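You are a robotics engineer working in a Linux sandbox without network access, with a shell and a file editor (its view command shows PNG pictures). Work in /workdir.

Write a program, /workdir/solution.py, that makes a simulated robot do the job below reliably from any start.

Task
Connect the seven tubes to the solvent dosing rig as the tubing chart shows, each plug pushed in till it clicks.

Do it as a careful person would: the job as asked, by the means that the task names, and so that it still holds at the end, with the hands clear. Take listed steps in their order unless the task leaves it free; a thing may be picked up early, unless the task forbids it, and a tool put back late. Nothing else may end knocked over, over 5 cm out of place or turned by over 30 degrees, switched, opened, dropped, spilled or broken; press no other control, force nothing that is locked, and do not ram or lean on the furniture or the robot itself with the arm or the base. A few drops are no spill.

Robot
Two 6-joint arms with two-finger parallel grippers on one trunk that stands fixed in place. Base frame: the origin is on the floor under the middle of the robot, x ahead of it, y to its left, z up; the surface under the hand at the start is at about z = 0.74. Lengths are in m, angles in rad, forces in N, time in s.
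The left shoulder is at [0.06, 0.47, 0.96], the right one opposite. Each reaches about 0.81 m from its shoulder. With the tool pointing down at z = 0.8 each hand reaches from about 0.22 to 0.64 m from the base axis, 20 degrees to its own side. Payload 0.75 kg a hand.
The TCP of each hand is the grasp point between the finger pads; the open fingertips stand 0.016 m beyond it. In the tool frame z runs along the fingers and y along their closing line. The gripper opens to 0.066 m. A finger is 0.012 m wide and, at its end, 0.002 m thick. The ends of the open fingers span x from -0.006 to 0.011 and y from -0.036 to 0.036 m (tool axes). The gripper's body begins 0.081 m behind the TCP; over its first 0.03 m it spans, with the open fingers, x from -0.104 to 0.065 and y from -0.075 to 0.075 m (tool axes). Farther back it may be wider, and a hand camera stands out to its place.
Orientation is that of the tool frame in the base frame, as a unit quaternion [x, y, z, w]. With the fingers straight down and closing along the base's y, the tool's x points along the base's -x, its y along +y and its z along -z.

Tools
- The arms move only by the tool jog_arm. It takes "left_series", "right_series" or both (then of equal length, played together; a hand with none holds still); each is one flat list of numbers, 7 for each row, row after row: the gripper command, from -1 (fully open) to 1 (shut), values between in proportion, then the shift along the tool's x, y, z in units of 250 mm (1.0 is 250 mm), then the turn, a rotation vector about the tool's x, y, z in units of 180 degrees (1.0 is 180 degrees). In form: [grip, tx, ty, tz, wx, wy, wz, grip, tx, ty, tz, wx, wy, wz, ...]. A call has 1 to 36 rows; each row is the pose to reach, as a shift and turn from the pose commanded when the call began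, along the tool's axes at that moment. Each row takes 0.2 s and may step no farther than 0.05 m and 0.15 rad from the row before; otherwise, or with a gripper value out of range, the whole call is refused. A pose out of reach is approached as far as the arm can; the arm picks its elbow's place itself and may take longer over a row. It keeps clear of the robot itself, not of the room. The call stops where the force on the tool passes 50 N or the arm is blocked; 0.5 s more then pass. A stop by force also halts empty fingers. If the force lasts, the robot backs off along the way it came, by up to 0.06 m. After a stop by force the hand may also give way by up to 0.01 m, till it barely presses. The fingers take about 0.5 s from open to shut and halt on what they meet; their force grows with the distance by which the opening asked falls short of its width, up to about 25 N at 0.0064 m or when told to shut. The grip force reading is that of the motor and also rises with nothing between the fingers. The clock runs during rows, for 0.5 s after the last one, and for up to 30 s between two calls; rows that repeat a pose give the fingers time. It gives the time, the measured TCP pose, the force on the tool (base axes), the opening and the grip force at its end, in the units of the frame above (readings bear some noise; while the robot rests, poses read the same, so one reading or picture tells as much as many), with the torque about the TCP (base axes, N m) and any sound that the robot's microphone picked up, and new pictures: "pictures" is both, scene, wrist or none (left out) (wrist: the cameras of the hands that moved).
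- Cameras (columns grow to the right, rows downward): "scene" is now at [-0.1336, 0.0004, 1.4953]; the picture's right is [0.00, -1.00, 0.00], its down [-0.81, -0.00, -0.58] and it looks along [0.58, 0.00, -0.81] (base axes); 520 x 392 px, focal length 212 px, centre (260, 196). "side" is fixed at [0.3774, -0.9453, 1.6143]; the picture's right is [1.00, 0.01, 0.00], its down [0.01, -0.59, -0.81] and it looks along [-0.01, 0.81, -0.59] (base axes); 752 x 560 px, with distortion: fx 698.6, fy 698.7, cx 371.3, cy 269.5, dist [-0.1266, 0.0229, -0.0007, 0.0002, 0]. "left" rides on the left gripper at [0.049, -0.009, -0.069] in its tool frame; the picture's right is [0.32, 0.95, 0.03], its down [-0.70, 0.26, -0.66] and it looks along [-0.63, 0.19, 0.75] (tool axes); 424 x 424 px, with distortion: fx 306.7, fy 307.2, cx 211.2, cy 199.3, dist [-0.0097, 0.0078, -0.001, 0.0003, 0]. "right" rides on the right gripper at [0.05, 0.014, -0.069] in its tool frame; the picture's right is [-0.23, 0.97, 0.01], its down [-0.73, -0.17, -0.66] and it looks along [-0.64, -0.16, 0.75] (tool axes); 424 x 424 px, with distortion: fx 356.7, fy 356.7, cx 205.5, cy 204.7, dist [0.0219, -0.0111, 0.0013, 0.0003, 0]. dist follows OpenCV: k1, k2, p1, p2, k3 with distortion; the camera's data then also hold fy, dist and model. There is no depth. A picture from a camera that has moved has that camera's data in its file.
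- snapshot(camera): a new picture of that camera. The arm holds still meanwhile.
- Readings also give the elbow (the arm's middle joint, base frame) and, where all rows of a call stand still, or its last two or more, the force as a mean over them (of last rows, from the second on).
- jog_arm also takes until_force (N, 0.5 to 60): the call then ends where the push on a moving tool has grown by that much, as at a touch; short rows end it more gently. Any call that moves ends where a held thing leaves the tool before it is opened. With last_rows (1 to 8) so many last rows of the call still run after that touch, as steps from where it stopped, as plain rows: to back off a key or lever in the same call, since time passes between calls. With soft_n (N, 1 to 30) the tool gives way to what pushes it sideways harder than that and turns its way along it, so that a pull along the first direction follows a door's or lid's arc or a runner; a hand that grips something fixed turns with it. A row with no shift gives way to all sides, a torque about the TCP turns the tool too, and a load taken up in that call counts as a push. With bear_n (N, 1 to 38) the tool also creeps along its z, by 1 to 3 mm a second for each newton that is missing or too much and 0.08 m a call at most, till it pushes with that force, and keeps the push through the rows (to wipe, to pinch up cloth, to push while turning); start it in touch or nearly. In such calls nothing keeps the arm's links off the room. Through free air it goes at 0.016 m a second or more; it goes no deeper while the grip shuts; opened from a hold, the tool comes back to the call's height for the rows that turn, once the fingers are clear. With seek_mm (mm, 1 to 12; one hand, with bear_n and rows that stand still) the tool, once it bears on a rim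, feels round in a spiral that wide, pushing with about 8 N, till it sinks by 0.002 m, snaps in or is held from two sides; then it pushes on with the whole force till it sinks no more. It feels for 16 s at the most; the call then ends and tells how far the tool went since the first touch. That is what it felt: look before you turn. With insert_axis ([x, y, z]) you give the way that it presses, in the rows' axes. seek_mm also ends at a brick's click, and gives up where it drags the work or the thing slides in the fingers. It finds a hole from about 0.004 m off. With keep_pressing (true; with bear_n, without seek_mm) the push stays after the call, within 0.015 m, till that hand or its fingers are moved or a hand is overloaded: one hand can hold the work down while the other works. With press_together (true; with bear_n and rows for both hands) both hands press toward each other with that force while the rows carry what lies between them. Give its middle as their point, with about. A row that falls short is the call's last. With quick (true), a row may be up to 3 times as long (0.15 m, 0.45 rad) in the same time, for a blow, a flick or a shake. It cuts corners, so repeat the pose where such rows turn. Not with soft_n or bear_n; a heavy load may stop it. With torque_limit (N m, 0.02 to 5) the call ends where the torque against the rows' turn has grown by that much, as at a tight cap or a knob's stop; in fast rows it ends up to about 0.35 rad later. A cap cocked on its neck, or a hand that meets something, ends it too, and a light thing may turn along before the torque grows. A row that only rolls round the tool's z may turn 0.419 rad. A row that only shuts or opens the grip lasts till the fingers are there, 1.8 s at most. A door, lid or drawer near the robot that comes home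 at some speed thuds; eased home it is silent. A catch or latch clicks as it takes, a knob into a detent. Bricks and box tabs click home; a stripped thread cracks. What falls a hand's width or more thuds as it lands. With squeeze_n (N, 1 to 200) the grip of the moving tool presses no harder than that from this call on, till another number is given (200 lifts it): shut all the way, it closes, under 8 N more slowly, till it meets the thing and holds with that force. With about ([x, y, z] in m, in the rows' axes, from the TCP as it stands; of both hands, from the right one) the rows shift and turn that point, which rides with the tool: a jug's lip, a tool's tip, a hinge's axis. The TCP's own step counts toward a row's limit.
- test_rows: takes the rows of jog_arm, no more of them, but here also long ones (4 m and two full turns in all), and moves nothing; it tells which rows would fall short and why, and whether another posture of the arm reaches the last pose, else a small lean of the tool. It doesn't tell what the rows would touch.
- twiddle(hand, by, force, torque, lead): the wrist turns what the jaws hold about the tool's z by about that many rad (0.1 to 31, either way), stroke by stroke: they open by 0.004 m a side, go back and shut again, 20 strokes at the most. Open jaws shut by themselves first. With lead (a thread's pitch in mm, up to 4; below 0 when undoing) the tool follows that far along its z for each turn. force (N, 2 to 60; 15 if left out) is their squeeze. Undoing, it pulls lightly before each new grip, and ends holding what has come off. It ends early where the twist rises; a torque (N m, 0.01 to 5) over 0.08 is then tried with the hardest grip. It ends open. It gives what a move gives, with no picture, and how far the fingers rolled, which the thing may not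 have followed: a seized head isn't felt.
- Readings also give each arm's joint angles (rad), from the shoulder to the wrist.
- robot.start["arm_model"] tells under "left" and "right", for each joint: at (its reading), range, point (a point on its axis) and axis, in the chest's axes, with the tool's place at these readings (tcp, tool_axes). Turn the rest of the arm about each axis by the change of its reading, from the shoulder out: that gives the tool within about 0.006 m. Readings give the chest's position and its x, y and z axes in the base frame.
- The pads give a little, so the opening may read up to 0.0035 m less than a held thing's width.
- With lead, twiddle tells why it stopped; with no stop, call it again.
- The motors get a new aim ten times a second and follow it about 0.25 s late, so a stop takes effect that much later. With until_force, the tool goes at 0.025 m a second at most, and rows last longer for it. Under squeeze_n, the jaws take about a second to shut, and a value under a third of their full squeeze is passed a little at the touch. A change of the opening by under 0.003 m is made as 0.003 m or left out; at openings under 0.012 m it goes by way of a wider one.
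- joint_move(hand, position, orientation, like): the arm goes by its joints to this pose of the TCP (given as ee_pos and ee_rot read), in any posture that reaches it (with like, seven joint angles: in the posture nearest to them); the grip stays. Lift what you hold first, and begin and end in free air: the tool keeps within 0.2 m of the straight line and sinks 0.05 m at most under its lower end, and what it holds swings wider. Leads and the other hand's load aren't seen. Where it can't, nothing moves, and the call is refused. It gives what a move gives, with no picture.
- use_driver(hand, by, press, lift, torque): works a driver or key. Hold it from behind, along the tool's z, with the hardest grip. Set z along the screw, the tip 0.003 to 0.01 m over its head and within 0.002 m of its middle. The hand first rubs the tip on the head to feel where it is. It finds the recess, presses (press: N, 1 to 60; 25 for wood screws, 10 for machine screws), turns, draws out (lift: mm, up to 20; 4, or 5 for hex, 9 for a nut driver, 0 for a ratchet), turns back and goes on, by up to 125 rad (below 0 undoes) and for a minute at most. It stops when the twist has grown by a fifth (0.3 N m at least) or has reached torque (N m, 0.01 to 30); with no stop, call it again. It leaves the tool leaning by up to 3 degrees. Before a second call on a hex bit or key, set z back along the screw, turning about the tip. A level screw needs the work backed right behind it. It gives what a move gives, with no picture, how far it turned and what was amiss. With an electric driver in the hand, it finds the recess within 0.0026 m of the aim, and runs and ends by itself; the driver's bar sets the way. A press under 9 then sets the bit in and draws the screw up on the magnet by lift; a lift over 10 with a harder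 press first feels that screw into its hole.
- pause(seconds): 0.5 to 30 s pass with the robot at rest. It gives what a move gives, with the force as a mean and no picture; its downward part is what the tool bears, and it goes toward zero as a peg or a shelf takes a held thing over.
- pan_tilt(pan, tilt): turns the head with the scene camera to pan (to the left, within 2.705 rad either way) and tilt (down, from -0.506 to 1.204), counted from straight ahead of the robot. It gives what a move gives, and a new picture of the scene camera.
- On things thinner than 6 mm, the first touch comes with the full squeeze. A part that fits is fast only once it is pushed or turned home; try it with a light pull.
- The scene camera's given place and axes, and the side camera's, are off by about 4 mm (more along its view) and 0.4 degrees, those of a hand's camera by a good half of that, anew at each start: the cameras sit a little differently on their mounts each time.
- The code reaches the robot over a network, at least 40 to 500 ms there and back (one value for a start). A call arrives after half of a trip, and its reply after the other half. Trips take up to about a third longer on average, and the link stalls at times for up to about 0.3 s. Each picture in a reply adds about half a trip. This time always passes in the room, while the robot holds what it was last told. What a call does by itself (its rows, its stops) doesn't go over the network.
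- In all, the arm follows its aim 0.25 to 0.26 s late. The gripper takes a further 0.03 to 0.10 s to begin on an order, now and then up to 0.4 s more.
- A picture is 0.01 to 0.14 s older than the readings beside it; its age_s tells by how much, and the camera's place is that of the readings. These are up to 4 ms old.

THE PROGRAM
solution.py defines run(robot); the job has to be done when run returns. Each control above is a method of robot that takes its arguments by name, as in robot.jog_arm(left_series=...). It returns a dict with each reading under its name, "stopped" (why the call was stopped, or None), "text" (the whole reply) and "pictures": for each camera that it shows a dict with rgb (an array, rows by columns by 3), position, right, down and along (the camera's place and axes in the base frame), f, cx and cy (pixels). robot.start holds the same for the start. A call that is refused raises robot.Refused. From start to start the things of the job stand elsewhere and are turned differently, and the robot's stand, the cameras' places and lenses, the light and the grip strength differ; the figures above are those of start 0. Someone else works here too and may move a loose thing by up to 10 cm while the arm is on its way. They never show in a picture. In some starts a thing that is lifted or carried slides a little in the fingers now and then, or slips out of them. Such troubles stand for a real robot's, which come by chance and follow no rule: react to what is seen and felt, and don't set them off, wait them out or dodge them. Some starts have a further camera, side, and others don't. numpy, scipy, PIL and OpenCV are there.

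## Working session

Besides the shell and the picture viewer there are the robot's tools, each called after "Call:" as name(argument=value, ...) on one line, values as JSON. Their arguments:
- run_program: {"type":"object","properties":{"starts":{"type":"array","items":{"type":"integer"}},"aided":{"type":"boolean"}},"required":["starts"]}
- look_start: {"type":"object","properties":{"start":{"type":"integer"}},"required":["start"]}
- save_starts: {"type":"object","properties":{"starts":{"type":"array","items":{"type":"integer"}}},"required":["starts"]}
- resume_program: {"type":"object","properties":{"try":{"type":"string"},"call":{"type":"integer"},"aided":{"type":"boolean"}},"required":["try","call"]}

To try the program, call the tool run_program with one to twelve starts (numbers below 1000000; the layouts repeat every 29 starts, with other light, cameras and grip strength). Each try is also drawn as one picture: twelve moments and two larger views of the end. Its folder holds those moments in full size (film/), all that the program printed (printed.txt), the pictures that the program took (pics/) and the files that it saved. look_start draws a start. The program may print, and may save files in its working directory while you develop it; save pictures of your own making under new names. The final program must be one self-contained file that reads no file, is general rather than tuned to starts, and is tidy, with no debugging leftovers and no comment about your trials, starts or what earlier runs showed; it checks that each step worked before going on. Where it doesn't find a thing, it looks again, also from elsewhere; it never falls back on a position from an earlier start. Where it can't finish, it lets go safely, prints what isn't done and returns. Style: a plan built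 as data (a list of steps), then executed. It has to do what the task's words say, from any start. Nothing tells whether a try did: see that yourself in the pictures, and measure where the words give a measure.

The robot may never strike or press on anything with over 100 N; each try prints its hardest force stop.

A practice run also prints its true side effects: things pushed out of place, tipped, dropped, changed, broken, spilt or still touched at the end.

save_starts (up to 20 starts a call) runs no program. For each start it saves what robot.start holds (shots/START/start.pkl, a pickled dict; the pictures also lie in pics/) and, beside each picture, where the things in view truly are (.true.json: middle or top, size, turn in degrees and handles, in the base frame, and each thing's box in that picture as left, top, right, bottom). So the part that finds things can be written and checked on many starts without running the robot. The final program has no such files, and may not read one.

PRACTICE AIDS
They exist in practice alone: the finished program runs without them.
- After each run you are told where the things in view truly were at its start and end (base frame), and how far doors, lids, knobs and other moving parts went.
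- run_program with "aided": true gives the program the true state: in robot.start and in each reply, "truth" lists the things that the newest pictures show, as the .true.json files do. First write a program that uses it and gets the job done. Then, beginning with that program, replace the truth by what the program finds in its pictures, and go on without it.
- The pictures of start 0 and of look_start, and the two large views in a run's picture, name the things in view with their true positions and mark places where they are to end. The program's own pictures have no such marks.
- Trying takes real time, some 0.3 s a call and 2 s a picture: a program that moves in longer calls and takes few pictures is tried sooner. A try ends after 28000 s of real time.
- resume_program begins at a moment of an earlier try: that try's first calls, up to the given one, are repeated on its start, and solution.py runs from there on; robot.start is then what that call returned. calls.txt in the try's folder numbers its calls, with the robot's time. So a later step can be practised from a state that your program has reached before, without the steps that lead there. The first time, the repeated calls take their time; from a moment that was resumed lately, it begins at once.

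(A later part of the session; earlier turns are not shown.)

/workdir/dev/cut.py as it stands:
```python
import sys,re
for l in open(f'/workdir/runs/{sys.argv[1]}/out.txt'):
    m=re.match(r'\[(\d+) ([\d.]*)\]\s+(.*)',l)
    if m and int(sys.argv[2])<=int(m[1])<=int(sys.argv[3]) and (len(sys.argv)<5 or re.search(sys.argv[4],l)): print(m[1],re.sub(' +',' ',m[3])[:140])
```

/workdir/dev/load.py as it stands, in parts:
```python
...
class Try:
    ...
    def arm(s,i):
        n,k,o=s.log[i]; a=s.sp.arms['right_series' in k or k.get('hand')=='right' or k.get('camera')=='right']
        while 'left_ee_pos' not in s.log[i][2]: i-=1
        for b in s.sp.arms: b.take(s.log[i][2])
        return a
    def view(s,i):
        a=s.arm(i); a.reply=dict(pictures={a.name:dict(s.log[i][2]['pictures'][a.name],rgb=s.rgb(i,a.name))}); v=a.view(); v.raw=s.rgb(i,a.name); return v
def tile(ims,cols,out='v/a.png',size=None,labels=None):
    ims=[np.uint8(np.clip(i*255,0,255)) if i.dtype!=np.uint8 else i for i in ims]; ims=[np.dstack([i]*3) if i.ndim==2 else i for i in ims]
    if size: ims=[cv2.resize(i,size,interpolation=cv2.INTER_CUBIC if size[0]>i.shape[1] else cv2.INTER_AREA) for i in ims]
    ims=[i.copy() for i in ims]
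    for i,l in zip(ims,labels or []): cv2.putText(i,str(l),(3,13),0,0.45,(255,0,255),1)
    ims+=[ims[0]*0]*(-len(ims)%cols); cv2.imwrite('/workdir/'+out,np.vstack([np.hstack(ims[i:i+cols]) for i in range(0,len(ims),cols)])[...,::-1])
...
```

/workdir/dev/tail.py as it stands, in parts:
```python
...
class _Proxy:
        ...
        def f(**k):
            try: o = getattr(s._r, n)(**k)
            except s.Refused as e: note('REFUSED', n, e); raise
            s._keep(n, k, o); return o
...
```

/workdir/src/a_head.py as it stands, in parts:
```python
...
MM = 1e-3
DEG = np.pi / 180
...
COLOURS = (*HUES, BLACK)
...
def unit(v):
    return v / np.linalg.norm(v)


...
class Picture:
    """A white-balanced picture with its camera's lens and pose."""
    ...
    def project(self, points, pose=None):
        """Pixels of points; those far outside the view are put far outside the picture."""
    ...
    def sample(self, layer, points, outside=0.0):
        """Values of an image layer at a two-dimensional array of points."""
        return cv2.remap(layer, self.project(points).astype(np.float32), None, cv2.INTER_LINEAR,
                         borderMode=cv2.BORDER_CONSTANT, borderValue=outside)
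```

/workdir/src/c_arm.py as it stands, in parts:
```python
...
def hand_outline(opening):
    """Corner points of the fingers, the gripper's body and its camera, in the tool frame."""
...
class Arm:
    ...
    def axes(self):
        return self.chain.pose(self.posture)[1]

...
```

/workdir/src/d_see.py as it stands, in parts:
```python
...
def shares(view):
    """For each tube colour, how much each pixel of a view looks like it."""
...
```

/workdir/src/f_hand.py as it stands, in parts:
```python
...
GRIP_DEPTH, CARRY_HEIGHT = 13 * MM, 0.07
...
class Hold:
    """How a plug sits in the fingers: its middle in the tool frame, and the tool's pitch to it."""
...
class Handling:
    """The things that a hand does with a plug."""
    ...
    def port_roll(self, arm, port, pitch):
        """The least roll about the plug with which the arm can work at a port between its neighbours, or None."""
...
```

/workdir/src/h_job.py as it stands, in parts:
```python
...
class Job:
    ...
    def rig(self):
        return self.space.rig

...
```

View /workdir/v/a.png

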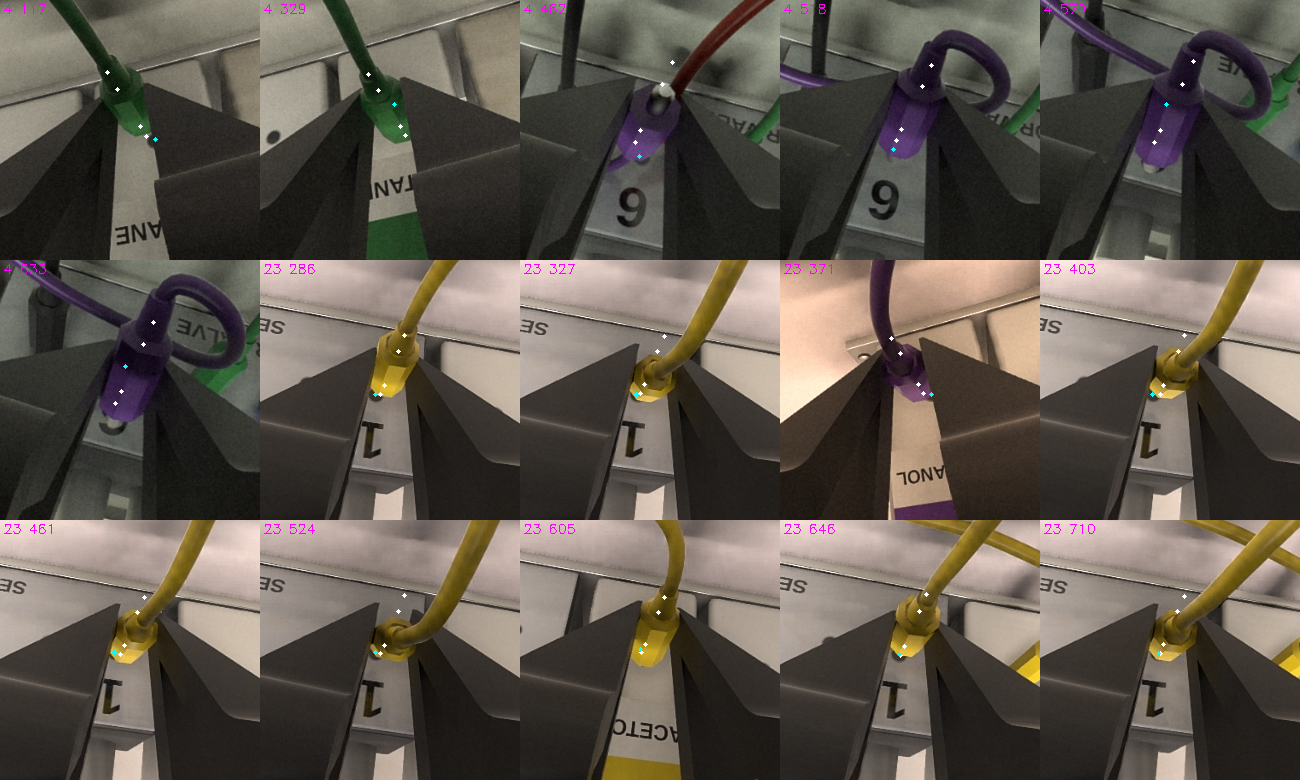

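```bash
cd /workdir && python3 dev/cut.py 012_start23 286 720 'close|lowered|gripped|aside' | head -40; python3 - <<'E'
exec(open('/workdir/dev/load.py').read())
T=Try('012_start23'); ims=[];L=[]
for i,k,n in T.notes:
    if k=='close' and any(0<=i-c<=3 for c in (286,327,371,403,461,524,646,710)):
        v=T.view(i); im=v.raw.copy(); cx,cy=v.project(n['place']).astype(int); r=90; im=cv2.copyMakeBorder(im,r,r,r,r,0)[cy:cy+2*r,cx:cx+2*r]; ims.append(im); L.append(i)
tile(ims,4,size=(330,330),labels=L)
E
```

```text
288 close yellow [-0.4 -2.6 0. ] 0 match 0.95 crowd 0.42
291 lowered [0.2 1.7 2.8] [-0.1 -0.5 -0.1] [-5.4, 4.6, 12.8]
292 gripped yellow table 2.8 mid [ 1.9 -1.5 13.2] pitch 30.6 gap 0.0114 33.3
321 aside (-0.12+0.22j) -90 0.1
329 close yellow [-0.5 -2.9 0. ] 1 match 0.88 crowd 0.0
332 lowered [-1.2 3.7 0.2] [-0.6 0.3 0.1] [-0.9, 0.8, 6.3]
333 gripped yellow table 0.0 mid [-0.2 -1.3 14.4] pitch 29.9 gap 0.0112 32.7
356 aside (-0.12+0.18j) -90 0.06
364 close yellow [ 0.5 0.2 -4.5] None match None crowd 0.0
367 lowered [-1.9 0.4 0.2] [-0.2 0.1 0.4] [-14.0, -0.7, 13.4]
373 close purple [0.3 0.7 0. ] 5 match 0.81 crowd 0.0
376 lowered [-2.6 0.2 -0.5] [-0.3 0.5 -0. ] [-2.1, -0.3, 3.4]
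377 gripped purple table -0.5 mid [-1.7 -0.3 15.1] pitch 29.6 gap 0.0114 32.7
393 aside (-0.12-0.3j) -50 0.06
405 close yellow [ 0.6 -1.1 0. ] -6 match 0.89 crowd 0.0
408 lowered [1.6 5.1 1.7] [-0.7 -0.2 -0. ] [1.0, -0.5, 1.1]
409 gripped yellow table 1.6 mid [ 1.7 -5.4 12.8] pitch 30.3 gap 0.0116 33.3
436 aside (-0.12+0.18j) -90 0.06
448 close yellow [-0.3 -0.6 -4.5] None match None crowd 0.0
451 lowered [-0.1 -1.5 0. ] [0.2 0. 0.4] [1.3, 0.2, 4.7]
462 close yellow [-1. -1.4 0. ] 2 match 0.91 crowd 0.0
465 lowered [-2.2 4. 0.4] [-0.7 0.3 -0.2] [-0.2, 0.0, 0.9]
466 gripped yellow table 0.3 mid [-1. -2.9 14.7] pitch 30.0 gap 0.0112 32.7
499 aside (-0.12+0.18j) -90 0.06
511 close yellow [-0.6 -0.5 -4.5] None match None crowd 0.0
514 lowered [-0.9 -0.3 0.1] [0.3 0.2 0.1] [-3.8, 0.4, 10.6]
526 close yellow [1.3 1. 0. ] -17 match 0.85 crowd 0.0
529 lowered [0.8 3.7 1.1] [-0.4 -0.1 0.1] [-1.8, 0.3, 2.4]
530 gripped yellow table 1.0 mid [ 0.4 -3.5 13.1] pitch 29.8 gap 0.0112 33.1
556 aside (-0.12+0.18j) -90 0.06
566 close yellow [ 0.5 0.4 -4.5] None match None crowd 0.0
569 lowered [-1.6 -0.6 0.4] [0.1 0.1 0.3] [-11.3, -1.4, 11.1]
577 close yellow [-0.8 0.3 0. ] 2 match 0.96 crowd 0.0
580 lowered [-0.4 1.5 -0.4] [-0.2 0.1 0.1] [-0.8, -0.1, 7.9]
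592 close yellow [-0.9 0.4 0. ] 3 match 0.96 crowd 0.0
595 lowered [ 0.1 3.6 -0.1] [-0.3 -0.1 0.4] [0.6, -0.3, 5.5]
607 close yellow [-0.9 0.5 0. ] 4 match 0.96 crowd 0.0
610 lowered [-2.7 -3.7 0.3] [0.4 0.4 0. ] [-1.8, -1.0, 3.8]
611 gripped yellow table 0.2 mid [-1.8 3.8 15.2] pitch 29.9 gap 0.0114 32.8
631 close yellow [-4.8 4. -4.5] None match None crowd 0.0
```

View /workdir/v/a.png

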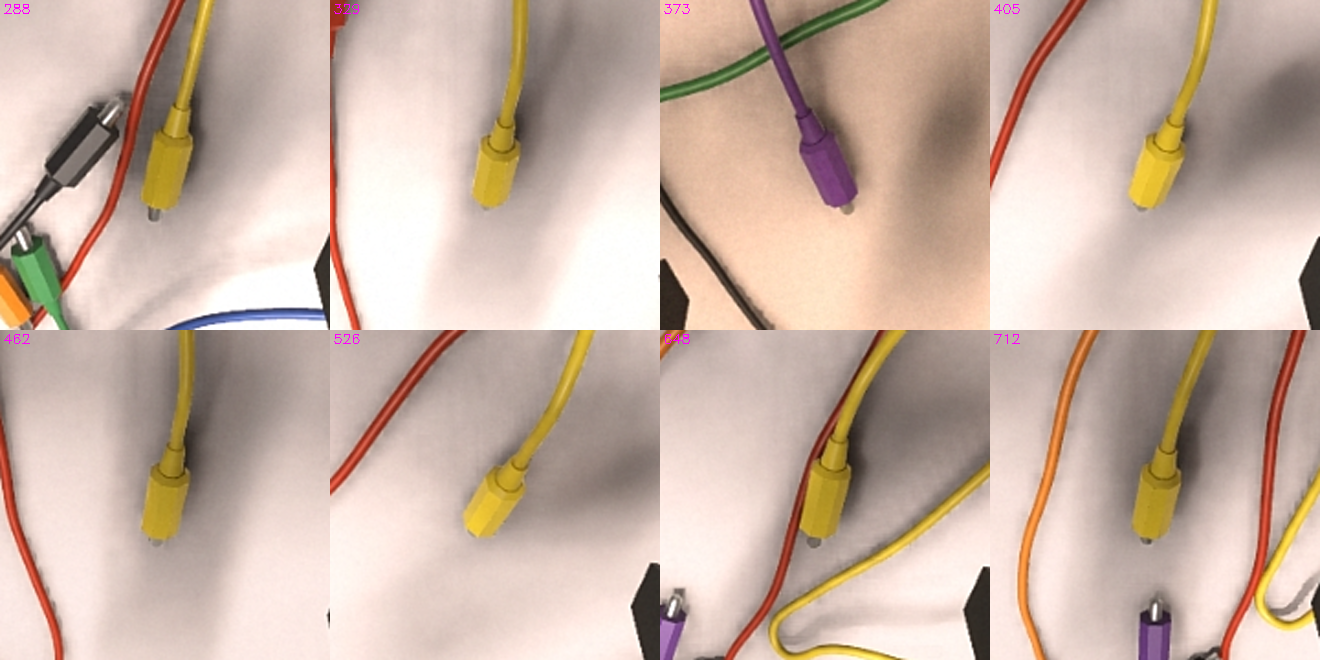

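```bash
cd /workdir && python3 dev/top.py 4 2.8 012_start0 0-150 012_start23 0-290 012_start27 0-175
```

```text
(no output)
```

View /workdir/v/a.png

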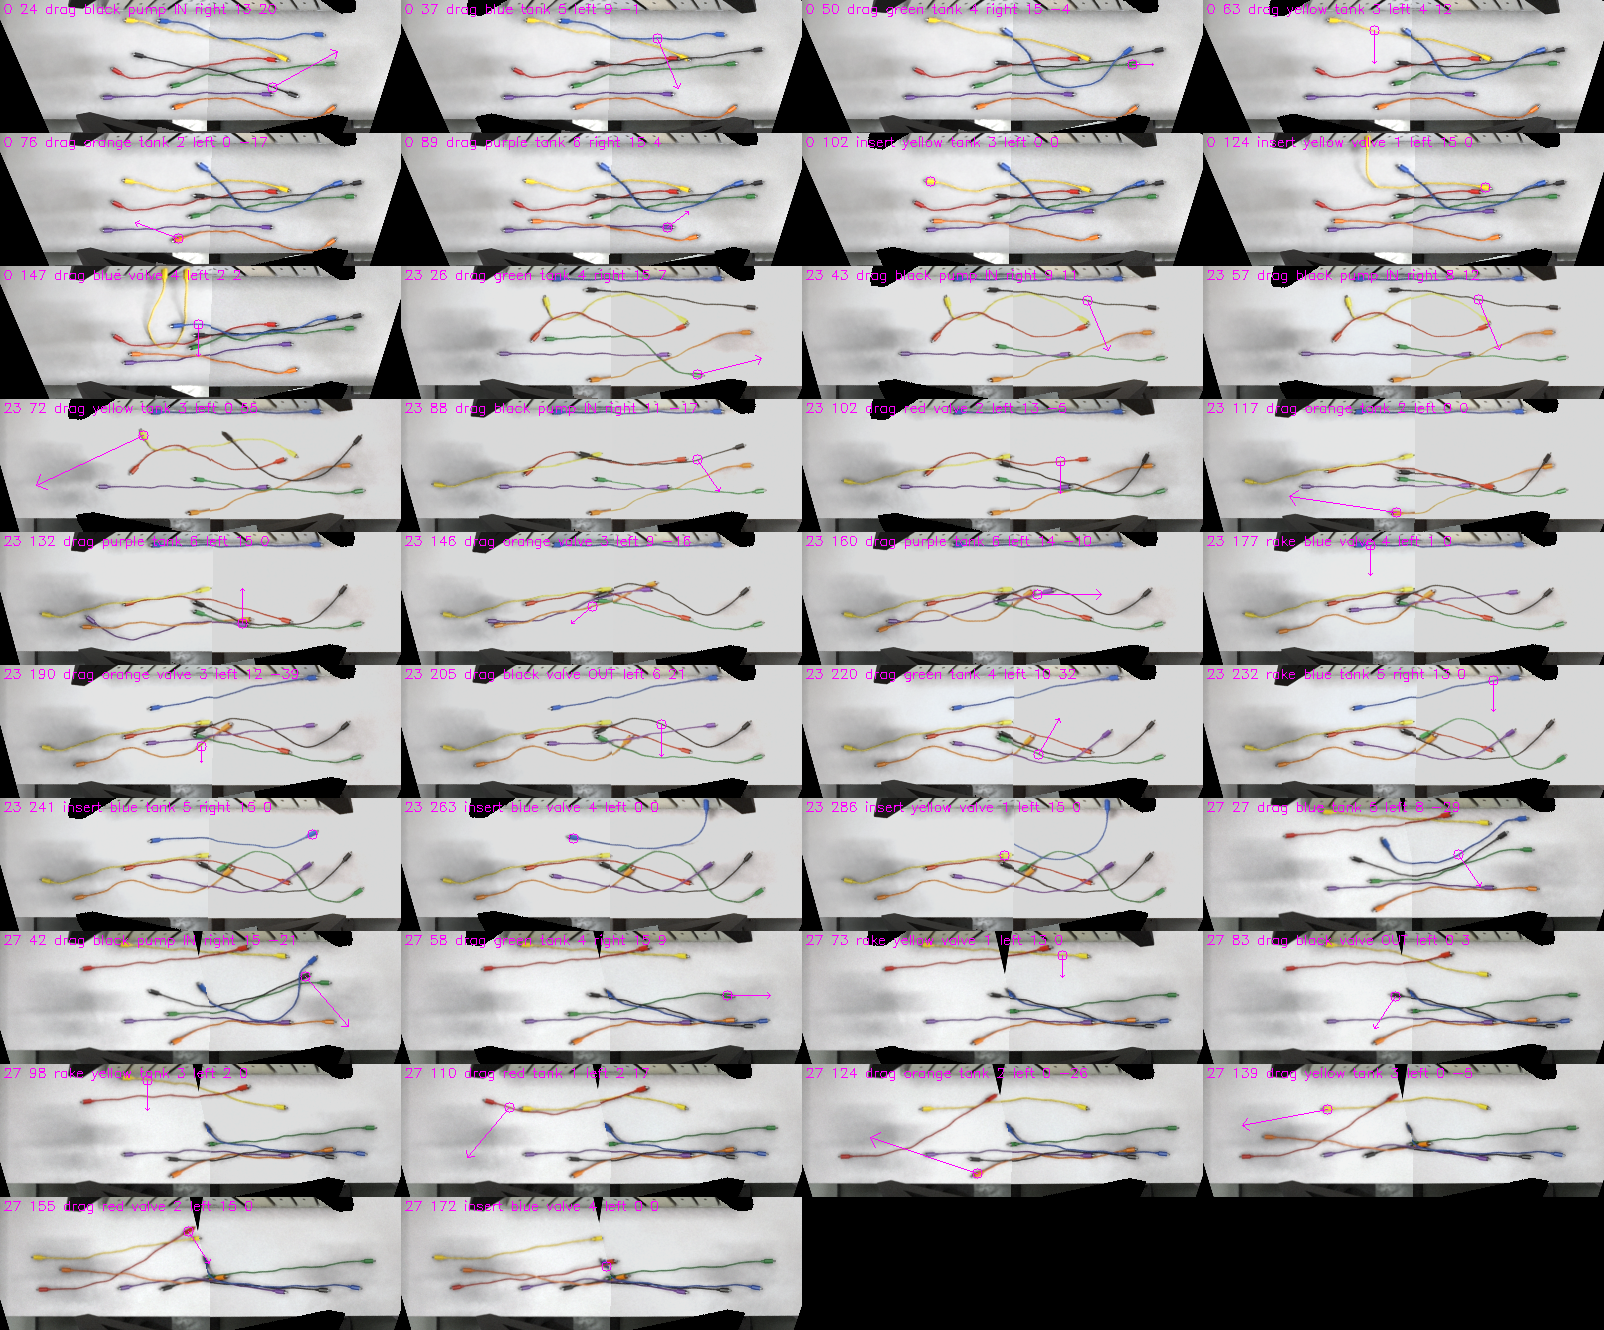

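```bash
cd /workdir && sed -n '/plugs$/,$p' src/d_see.py; sed -n 1,32p src/b_rig.py
```

```text
# ---------------------------------------------------------------------- plugs

# Parts of a plug as (place along its axis, radius) at both ends, from the plug's middle.
BODY = np.array([(-12.2, 6.7), (12.2, 6.7)]) * MM
TAIL = np.array([(-20.7, 3.4), (-12.2, 3.9)]) * MM
STUB = np.array([(-32.0, 2.0), (-20.7, 2.0)]) * MM
PIN_TIP, PLUG_HEIGHT = 20.7 * MM, 6.3 * MM
CELL = 1.5 * MM
FIELD = np.stack(np.meshgrid(np.arange(-0.36, -0.001, CELL), np.arange(-0.6, 0.62, CELL), [-PORT_OVER_TABLE],
                             indexing="ij"), -1)[:, :, 0]


@dataclass(eq=False)
class Plug:
    colour: str
    place: np.ndarray
    yaw: float
    match: float
    view: Picture

    @property
    def blur(self):
        """About how well its place is known: the length on the table of a pixel."""
        ray = self.view.place - self.place
        return ray @ ray / ray[2] / self.view.focal[0]


def shares(view):
    """For each tube colour, how much each pixel of a view looks like it."""
    if not hasattr(view, "shares"):
        vivid = view.chroma / (view.value + 0.04)
        view.shares = {colour: hue_share(view.hue, colour) * ramp(vivid, 0.14, 0.36) for colour in HUES}
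        ground = cv2.blur(cv2.morphologyEx(view.grey, cv2.MORPH_CLOSE, np.ones((45, 45))), (15, 15))
        ground = np.maximum(ground, 0.6 * np.percentile(view.grey, 85))
        view.shares[BLACK] = ramp(view.value / ground, 0.62, 0.38) * ramp(vivid, 0.34, 0.2)
        for layer in view.shares.values():
            layer[view.fingers] = 0
    return view.shares


def cover(view, pixels, place, axis, part, grow=0.0):
    """How much of each pixel a round part of a plug covers."""
    side = unit(np.array([-axis[1], axis[0], 0.0]))
    angles = np.arange(12) * np.pi / 6
    ring = np.outer(np.cos(angles), side) + np.outer(np.sin(angles), unit(UP - axis * axis[2]))
    outline = view.project(np.concatenate([place + along * axis + radius * ring for along, radius in part]))
    corners = outline[cv2.convexHull(outline.astype(np.float32), returnPoints=False)[:, 0]]
    edges = np.roll(corners, -1, 0) - corners
    normals = edges[:, ::-1] * (1, -1) / (np.linalg.norm(edges, axis=1, keepdims=True) + 1e-9)
    return ramp((pixels @ normals.T - (corners * normals).sum(1)).max(1) - grow, 1.2, -1.2)


def window(view, place, reach):
    """The pixels round a place that the fingers don't hide, and pixels per metre there."""
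    density = view.focal[0] / np.linalg.norm(place - view.place)
    middle, half, stride = view.project(place), reach * density + 3, int(density / 1500) + 1
    ticks = [np.arange(max(0, int(m - half)), min(size, int(m + half)), stride) for m, size in zip(middle, view.grey.shape[::-1])]
    pixels = np.stack(np.meshgrid(*ticks), -1).reshape(-1, 2)
    return pixels[~view.fingers[pixels[:, 1], pixels[:, 0]]], density


def fit_plug(view, rig, colour, guess):
    """The plug of that colour lying near guess, fitted by its outline; match tells how well."""
    pixels, density = window(view, guess, 0.04)
    seen = shares(view)[colour][pixels[:, 1], pixels[:, 0]]

    def parts(x, grow=0.0):
        return [cover(view, pixels, guess + (x[0] * MM, x[1] * MM, 0), heading(x[2]), part * rig.scale, grow)
                for part in (BODY, TAIL, STUB)]

    def misses(x):
        body, tail, stub = parts(x)
        return np.maximum(np.maximum(body, tail), 0.6 * stub) - seen

    yaw = min(np.arange(16) * np.pi / 8, key=lambda a: np.square(misses((0, 0, a))).sum())
    fits = [least_squares(misses, (0, 0, a), x_scale=(1, 1, 0.08), method="lm", max_nfev=28) for a in (yaw, yaw + np.pi)]
    x = min(fits, key=lambda fit: fit.cost).x
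    body, tail, _ = parts(x)
    halo = parts(x, 1.5 + 6 * MM * density)[0] * (1 - np.max(parts(x, 1 + 1.5 * MM * density), axis=0))
    filled, tailed, spilt = (seen @ area / (area.sum() + 1) for area in (body, tail * (1 - body), halo))
    whole = min(1.0, body.sum() * (int(density / 1500) + 1) ** 2 / (270 * (MM * density) ** 2))
    return Plug(colour, guess + (x[0] * MM, x[1] * MM, 0), wrap(x[2]), whole * (0.8 * filled + 0.2 * tailed) - spilt, view)


def find_plugs(view, rig, colour, ports, near=None):
    """The plugs of a colour that lie on the table, the best first; any in the given ports are left out."""
    points = rig.at(FIELD + PLUG_HEIGHT * UP)
    shown = view.sample(cv2.blur(shares(view)[colour], (3, 3)), points) > 0.5
    width = cv2.distanceTransform(np.uint8(shown), cv2.DIST_L2, 5) * CELL
    blobs, count = ndimage.label(width > 4.2 * MM)
    labels = np.arange(1, count + 1)
    plugs = []
    for widest, cell in zip(ndimage.maximum(width, blobs, labels), ndimage.center_of_mass(width ** 4, blobs, labels)):
        guess = points[round(cell[0]), round(cell[1])]
        ray = view.place - guess
        if widest < 15 * MM and ray[2] > 0.5 * np.linalg.norm(ray) and (near is None or np.linalg.norm(guess - near) < 0.04):
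            plugs.append(fit_plug(view, rig, colour, guess))
    loose = [plug for plug in plugs if plug.match > 0.5 and not any(in_line(plug, rig, port) for port in ports)]
    return distinct(sorted(loose, key=lambda plug: -plug.match))


def in_line(plug, rig, port):
    """Whether what seems to lie on the table is a plug in this port, higher up on the same line of sight."""
    off = np.cross(rig.port(port) - 0.014 * rig.inward - plug.place, unit(plug.view.place - plug.place))
    return np.linalg.norm(off) < 0.015


def seat_depth(view, rig, colour, port):
    """How deep the pin of a plug of that colour is in a port, or None if none is seen there."""
    pixels, _ = window(view, rig.port(port) - 0.015 * rig.inward, 0.03)
    seen = shares(view)[colour][pixels[:, 1], pixels[:, 0]]

    def outline(x):
        axis = unit(rig.axes @ (1, *x[1:]))
        middle = rig.port(port) + (x[0] * MM - PIN_TIP * rig.scale) * axis
        return np.maximum(*(cover(view, pixels, middle, axis, part * rig.scale) for part in (BODY, TAIL)))

    x = least_squares(lambda x: np.r_[outline(x) - seen, 20 * x[1:]], (7, 0, 0), x_scale=(1, 0.05, 0.05)).x
    return x[0] * MM if seen @ outline(x) > 0.6 * outline(x).sum() + 20 else None


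def distinct(plugs, apart=0.016):
    """The plugs without later sightings of the same one."""
    kept = []
    for plug in plugs:
        if all(other.colour != plug.colour or np.linalg.norm(other.place - plug.place) > apart for other in kept):
            kept.append(plug)
    return kept


# ------------------------------------------------------------------------ rig

PORT_Y = np.array([303, 245, 187, 131, 101, 71, 41, 11, -19, -49, -116.5, -187.5, -245.5, -303.5]) * MM
TANK_PORTS = (0, 1, 2, 11, 12, 13)
VALVE_PORTS = (3, 4, 5, 6, 7, 8)
OUT_PORT, PUMP_PORT = 9, 10
HOLE_RADIUS = 3.15 * MM
LABEL_HEIGHT, LABEL_SIZE = 57.7 * MM, (46.8 * MM, 23.5 * MM)
PORT_OVER_TABLE = 44 * MM
RIG_MARKS = np.array([(0, y, 0) for y in PORT_Y] + [(0, PORT_Y[i], LABEL_HEIGHT) for i in TANK_PORTS])


class Rig:
    """Pose and size of the rig.  Its own axes run into its face, to the left and up."""

    def __init__(self, state):
        self.state = np.array(state, float)
        self.origin, self.yaw, self.scale = self.state[:3], self.state[3], self.state[4]
        self.axes = rot_z(self.yaw)
        self.inward, self.left = self.axes[:, 0], self.axes[:, 1]
        self.table = self.origin[2] - PORT_OVER_TABLE * self.scale

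    def at(self, local):
        return self.origin + self.scale * np.asarray(local) @ self.axes.T

    def local(self, points):
        return (np.asarray(points) - self.origin) @ self.axes / self.scale

    def port(self, index):
        return self.at(RIG_MARKS[index])
```

```bash
cd /workdir && python3 - <<'E'
exec(open('/workdir/dev/load.py').read())
ims=[];L=[]
for t,cs in (('012_start4',(196,279,329,395)),('012_start27',(172,487)),('012_start0',(221,241,160,361))):
  T=Try(t)
  for c in cs:
    i,_,n=[n for n in T.notes if n[1]=='drawn' and n[0]>c][0]; v=T.view(i); a=T.arm(i); h=Hold(**n['hold'])
    im=np.uint8(255*np.clip(v.rgb/np.percentile(v.rgb,97),0,1)**0.7); K=2; im=cv2.resize(im,None,fx=K,fy=K,interpolation=cv2.INTER_CUBIC)
    P=lambda p:np.int32(np.round((v.project(a.place+p@a.axes.T)+0.5)*K))
    o=hand_outline(a.gap)[:32]
    for s in (0,1): cv2.polylines(im,[cv2.convexHull(P(o[s::2]))],True,(0,255,255),1)
    cx,cy=P(h.middle); r=80*K; im=cv2.copyMakeBorder(im,r,r,r,r,0)[cy+20:cy+2*r+20,cx:cx+2*r]
    ims.append(im); L.append(f'{t[9:]} {c} {a.gap}')
tile(ims,5,labels=L)
for t in ('012_start0','012_start23'):
  T=Try(t); H=Handling(T.sp)
  for a in T.sp.arms:
    print(a.name,[(min(r),max(r)) if r else () for r in ([p for p in range(0,75,3) if H.port_roll(a,k,p*DEG) is not None] for k in range(14))])
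E
```

```text
left [(21, 72), (21, 72), (21, 72), (15, 72), (12, 72), (3, 72), (3, 72), (3, 72), (12, 72), (15, 72), (21, 72), (30, 54), (), ()]
right [(), (), (), (), (), (), (), (), (), (24, 57), (21, 72), (21, 72), (21, 72), (21, 72)]
left [(21, 72), (21, 72), (21, 72), (15, 72), (12, 72), (3, 72), (3, 72), (3, 72), (12, 72), (15, 72), (21, 72), (), (), ()]
right [(), (), (), (), (), (), (), (), (), (), (24, 69), (21, 72), (21, 72), (21, 72)]
```

View /workdir/v/a.png

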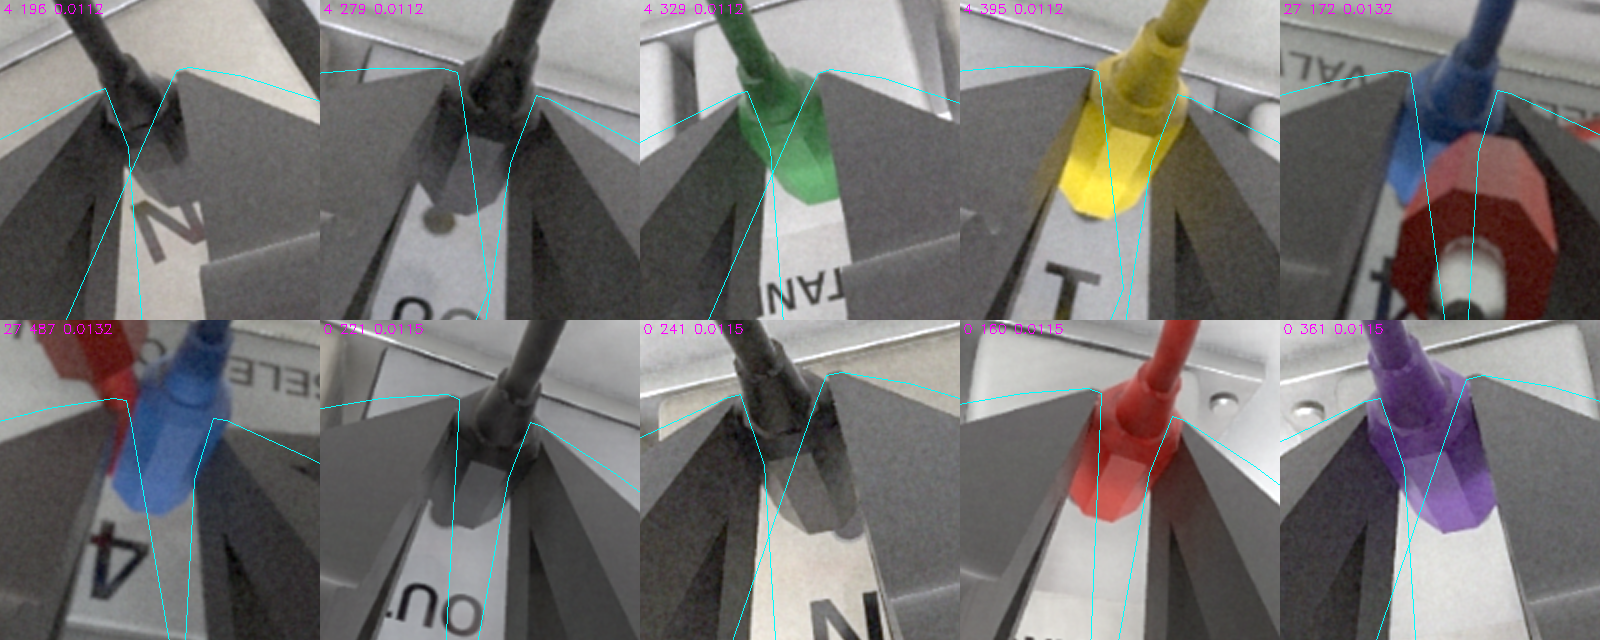

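```bash
cd /workdir && cat > dev/holdset.py <<'E'
exec(open('/workdir/dev/load.py').read())
import re
D=[]
for d in sorted(sum((glob.glob(f'runs/{p}_start*') for p in sys.argv[1:]),[])):
    T=Try(os.path.basename(d)); N=T.notes
    for j,(i,k,n) in enumerate(N):
        if k!='drawn' or (i,T.arm(i).name) not in T.file: continue
        v=T.view(i); a=T.arm(i)
        if a.gap<0.008: continue
        rest=[]
        for m in N[j+1:]:
            if m[1] in('drawn','survey','close','MOVE'): break
            rest.append(m)
        pr=[m[2]['pin'] for m in rest if m[1]==' probe']; sl=[m for m in rest if m[1]==' slack']
        ok=bool(sl) and any('snap' in str(T.log[c][2].get('heard')) for c in range(i,sl[0][0]+1))
        D.append(dict(name=f'{T.name[1:3]}/{T.name[9:]}/{i}',data=dict(T.log[i][2]['pictures'][a.name],rgb=v.raw),cam=(v.place,v.axes),tool=(a.place,a.axes),fingers=a.fingers,hold=n['hold'],gap=a.gap,scale=T.rig.scale,ok=ok,probes=pr,final=sl and sl[0][2]['pin'],arm=a.name))
pickle.dump(D,open('/tmp/holds.pkl','wb')); print(len(D),sum(d['ok'] for d in D))
E
python3 dev/holdset.py 011 012
cat > /tmp/hf.py <<'E'
APO,HALF=6.4,12.2
def edge_marks(step=0.45):
    """Pairs of points (along, across, up) on either side of a plug's edges, and which edges are its outline."""
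    pairs, outline = [], []
    def on_face(face, along, out, aside):
        c, s = np.cos(face*np.pi/4), np.sin(face*np.pi/4)
        return along, out*s+aside*c, out*c-aside*s
    for along, faces, rim in ((HALF,(-1,0,1),1),(-HALF,(-1,0,1),0),(-HALF,(3,5),1)):
        for face, aside in product(faces,(-1.8,0,1.8)):
            pairs.append([on_face(face,along,APO+d,aside) for d in (-step,step)]); outline.append(rim)
    for along, side in product((-8,0,8),(-1,1)):
        pairs.append([(along,side*(APO*0.414+d),APO) for d in (-step,step)]); outline.append(0)
        pairs.append([(along,side*(APO+d),APO*0.414) for d in (-step,step)]); outline.append(0)
    for along, side in product((-18,-20),(-1,1)):
        pairs.append([(along,side*(3.1+d),0) for d in (-1.5*step,1.5*step)]); outline.append(1)
    return np.array(pairs)*MM, np.array(outline,bool)
def fit_hold(view, tool, colour, scale):
    marks, outline = edge_marks()
    layers=np.dstack([np.log(cv2.GaussianBlur(view.rgb,(0,0),0.8)+0.03), shares(view)[colour]]).astype(np.float32)
    sight=unit((0,0,GRIP_DEPTH)-(view.place-tool[0])@tool[1]*(1,0,1)); ways=np.array([sight,np.cross((0,1,0),sight),(0,1,0)])
    best=np.array([0,0,0,30*DEG])
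    for steps,counts in (((2*MM,0.6*MM,0,2.5*DEG),(6,15,0,14)),((0.7*MM,0.2*MM,0.3*MM,0.8*DEG),(4,4,2,4))):
        x=best+np.array(list(product(*(range(-n,n+1) for n in counts))))*steps
        middles=x[:,:3]@ways+(0,0,GRIP_DEPTH)
        frames=Rotation.from_euler('y',x[:,3:]).as_matrix()*(-1,1,-1)
        points=middles[:,None]+scale*marks.reshape(-1,3)@frames.transpose(0,2,1)
        seen=view.sample(layers,tool[0]+points@tool[1].T).reshape(len(x),-1,2,4)
        jump=seen[:,:,0]-seen[:,:,1]
        contrast=np.linalg.norm(jump[...,:3],axis=-1)
        edges=(contrast/(contrast+0.25)).mean(1); own=seen[:,:,0,3].mean(1); rim=jump[:,outline,3].mean(1)
        score=edges+0.5*own+0.3*rim
        i=score.argmax(); best=x[i]
    return middles[i],best[3],(edges[i],own[i],rim[i]),points[i]
E
cat > /tmp/ht.py <<'E'
exec(open('/workdir/dev/load.py').read()); exec(open('/tmp/hf.py').read())
D=pickle.load(open('/tmp/holds.pkl','rb')); t=time.time()
for d in D:
    v=Picture(d['data']); v.place,v.axes=d['cam']; v.fingers=d['fingers']
    d['fit']=f=fit_hold(v,d['tool'],d['hold']['colour'],d['scale'])
    im=np.uint8(255*np.clip(v.rgb/np.percentile(v.rgb,97),0,1)**0.7).copy(); P=lambda p:np.int32(np.round(v.project(d['tool'][0]+p@d['tool'][1].T)))
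    for q in P(f[3].reshape(-1,2,3).mean(1)): cv2.circle(im,tuple(map(int,q)),0,(255,255,255),2)
    cx,cy=P(np.array([0,0,0.013])); r=80; d['im']=cv2.copyMakeBorder(im,r,r,r,r,0)[cy:cy+2*r,cx:cx+2*r]; del d['data']
print((time.time()-t)/len(D)); pickle.dump(D,open('/tmp/holds2.pkl','wb'))
for c in COLOURS:
  for arm in ('left','right'):
    G=[d for d in D if d['ok'] and len(d['probes'])==2 and d['hold']['colour']==c and d['arm']==arm]
    if G:
        A=np.array([[*(d['fit'][0]-d['hold']['middle'])*1e3,(d['fit'][1]-d['hold']['pitch'])/DEG,*d['fit'][2]] for d in G]); print(c,arm,len(G),np.round(np.median(A,0),2),np.round(A.std(0),2))
B=[d for d in D if not d['ok']]
tile([d['im'] for d in B],10,labels=[f"{d['name'][3:]} {d['fit'][1]/DEG:.0f} {d['fit'][2][0]:.2f}" for d in B])
E
python3 /tmp/ht.py
```

```text
163 126
0.2389218617070672
red left 17 [-2.27  0.6   3.98  1.73  0.63  0.97  0.74] [0.95 0.15 1.28 1.66 0.05 0.08 0.1 ]
orange left 16 [-1.74  0.3   2.56  1.33  0.62  0.97  0.72] [0.96 0.22 1.98 2.69 0.04 0.08 0.12]
yellow left 20 [-1.63  0.3   2.91  0.7   0.62  0.98  0.72] [1.14 0.21 2.13 2.   0.05 0.06 0.1 ]
green left 6 [-3.24  0.6   4.61  2.18  0.58  0.87  0.62] [1.14 0.11 1.38 1.72 0.03 0.06 0.07]
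green right 10 [-2.44 -0.6   4.15  2.08  0.59  0.78  0.58] [1.59 0.09 2.38 1.72 0.04 0.07 0.08]
blue left 8 [-2.95  0.6   3.38  1.18  0.6   0.95  0.74] [5.92 0.4  4.89 3.16 0.04 0.18 0.15]
blue right 9 [-2.62 -0.6   3.39  1.24  0.62  0.92  0.69] [0.63 0.39 1.09 1.88 0.05 0.1  0.08]
purple left 8 [-2.67  0.6   4.5   1.35  0.56  0.89  0.64] [0.84 0.13 1.28 1.47 0.05 0.14 0.13]
purple right 9 [-2.48 -0.6   3.99  2.12  0.57  0.81  0.61] [1.11 0.14 2.27 4.78 0.05 0.04 0.07]
black left 8 [-1.21  0.6   3.67  3.21  0.59  0.76  0.3 ] [ 4.34  0.21  3.33 12.22  0.04  0.1   0.11]
black right 5 [-0.76  0.3   4.1   1.91  0.58  0.66  0.37] [ 5.73  0.38  7.4  15.71  0.05  0.11  0.09]
```

View /workdir/v/a.png

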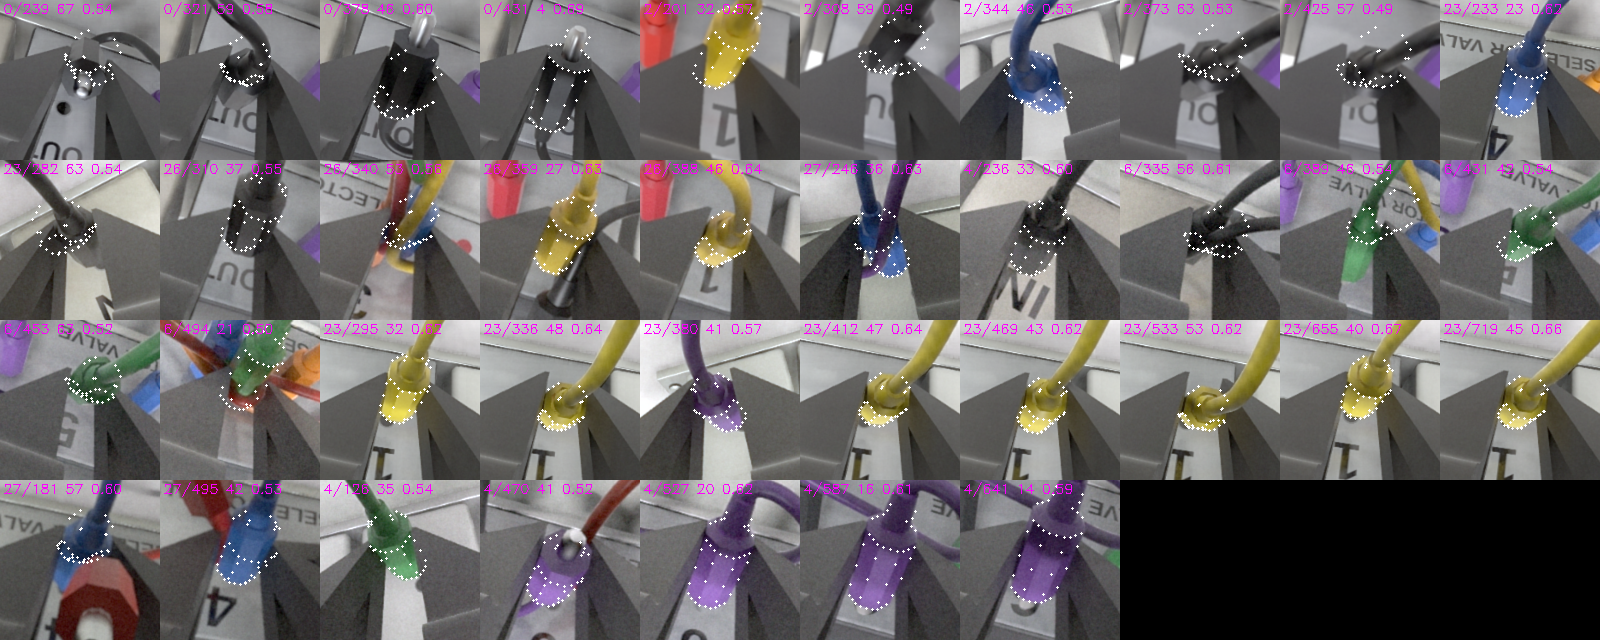

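```bash
cd /workdir && cat > /tmp/hf.py <<'E'
APO,HALF=float(os.environ.get('APO',6.1)),12.2
def plug_edges():
    """Points just inside and outside a held plug's visible edges, as [edge, point, side, (along, across, up)]; its outline first."""
    run, step = np.meshgrid(np.linspace(-1, 1, 4), (-0.45, 0.45), indexing="ij")
    def rim(along, face):
        spot = (APO + step + 2j * run) * np.exp(1j * face * np.pi / 4)
        return along + 0 * run, spot.imag, spot.real
    edges = [rim(HALF, face) for face in (-1, 0, 1)] + [rim(-HALF, face) for face in (3, 5)]
    edges += [(-19 + 1.5 * run, side * (3.1 + 1.5 * step), 0 * run) for side in (-1, 1)]
    edges += [rim(-HALF, face) for face in (-1, 0, 1)]
    edges += [(9 * run, side * (out * APO + step), up * APO + 0 * run) for side in (-1, 1) for out, up in ((0.414, 1), (1, 0.414))]
    return np.moveaxis(np.array(edges), 1, -1) * MM
def fit_hold(view, tool, colour, scale, guess):
    marks = plug_edges()
    layers=np.dstack([np.log(cv2.GaussianBlur(view.rgb,(0,0),0.6)+0.03), shares(view)[colour]]).astype(np.float32)
    sight=unit(guess['middle']-(view.place-tool[0])@tool[1]*(1,0,1)); ways=np.array([sight,np.cross((0,1,0),sight),(0,1,0)])
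    best=np.zeros(4)
    for steps,counts in (((2*MM,0.6*MM,0,2.5*DEG),(4,13,0,12)),((0.7*MM,0.2*MM,0.3*MM,0.8*DEG),(3,3,2,3))):
        x=best+np.array(list(product(*(range(-n,n+1) for n in counts))))*steps
        middles=x[:,:3]@ways+guess['middle']
        frames=Rotation.from_euler('y',x[:,3:]+guess['pitch']).as_matrix()*(-1,1,-1)
        points=middles[:,None]+scale*marks.reshape(-1,3)@frames.transpose(0,2,1)
        seen=view.sample(layers,tool[0]+points@tool[1].T).reshape(len(x),*marks.shape[:3],4).mean(2)
        jump=seen[:,:,0]-seen[:,:,1]
        contrast=np.linalg.norm(jump[...,:3],axis=-1)
        edges=(contrast/(contrast+0.25)).mean(1); own=seen[:,:,0,3].mean(1); rim=jump[:,:7,3].mean(1)
        score=edges+0.3*own+0.4*rim-0.02*np.sqrt(1+np.square(x/(2*MM,2*MM,0.5*MM,6*DEG)).sum(1))
        i=score.argmax(); best=x[i]
    return middles[i],best[3]+guess['pitch'],(edges[i],own[i],rim[i]),points[i],best
E
sed -i "s/d\['scale'\])/d['scale'],d['hold'])/; s/\*(d\['fit'\]\[0\]-d\['hold'\]\['middle'\])\*1e3/*d['fit'][4][:3]*1e3/" /tmp/ht.py
sed -i "s/^B=.*/B=[d for d in D if d['hold']['colour']==BLACK]/" /tmp/ht.py; python3 /tmp/ht.py
```

```text
0.17987287995274082
red left 17 [2.   0.   0.   1.7  0.67 0.97 0.74] [1.26 0.51 0.25 1.34 0.05 0.07 0.1 ]
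orange left 16 [ 1.3  -0.3   0.    1.7   0.65  0.98  0.7 ] [0.9  0.38 0.26 1.2  0.04 0.07 0.12]
yellow left 20 [ 0.6  -0.2   0.    1.6   0.64  0.98  0.73] [1.23 0.52 0.23 1.49 0.05 0.06 0.09]
green left 6 [ 3.4  -0.6   0.3   2.5   0.57  0.88  0.64] [1.06 0.48 0.14 0.67 0.03 0.05 0.06]
green right 10 [ 3.05 -0.4  -0.3   2.1   0.58  0.81  0.6 ] [2.37 0.37 0.19 1.38 0.04 0.06 0.08]
blue left 8 [ 1.4  -0.7   0.    0.45  0.6   0.93  0.7 ] [1.33 0.85 0.21 3.84 0.05 0.16 0.1 ]
blue right 9 [ 2.6  -0.2   0.    1.6   0.65  0.93  0.69] [1.01 0.51 0.22 1.29 0.05 0.08 0.07]
purple left 8 [ 1.95 -0.3   0.15  2.5   0.55  0.89  0.67] [1.5  0.33 0.21 1.33 0.05 0.15 0.14]
purple right 9 [ 2.7  -0.6  -0.3   1.7   0.6   0.82  0.62] [0.87 0.41 0.15 0.69 0.04 0.04 0.06]
black left 8 [ 2.65 -0.5   0.    2.5   0.62  0.78  0.43] [2.35 0.53 0.35 2.35 0.04 0.07 0.08]
black right 5 [ 2.   -0.4   0.    2.5   0.61  0.66  0.44] [2.6  1.11 0.   0.96 0.04 0.04 0.04]
```

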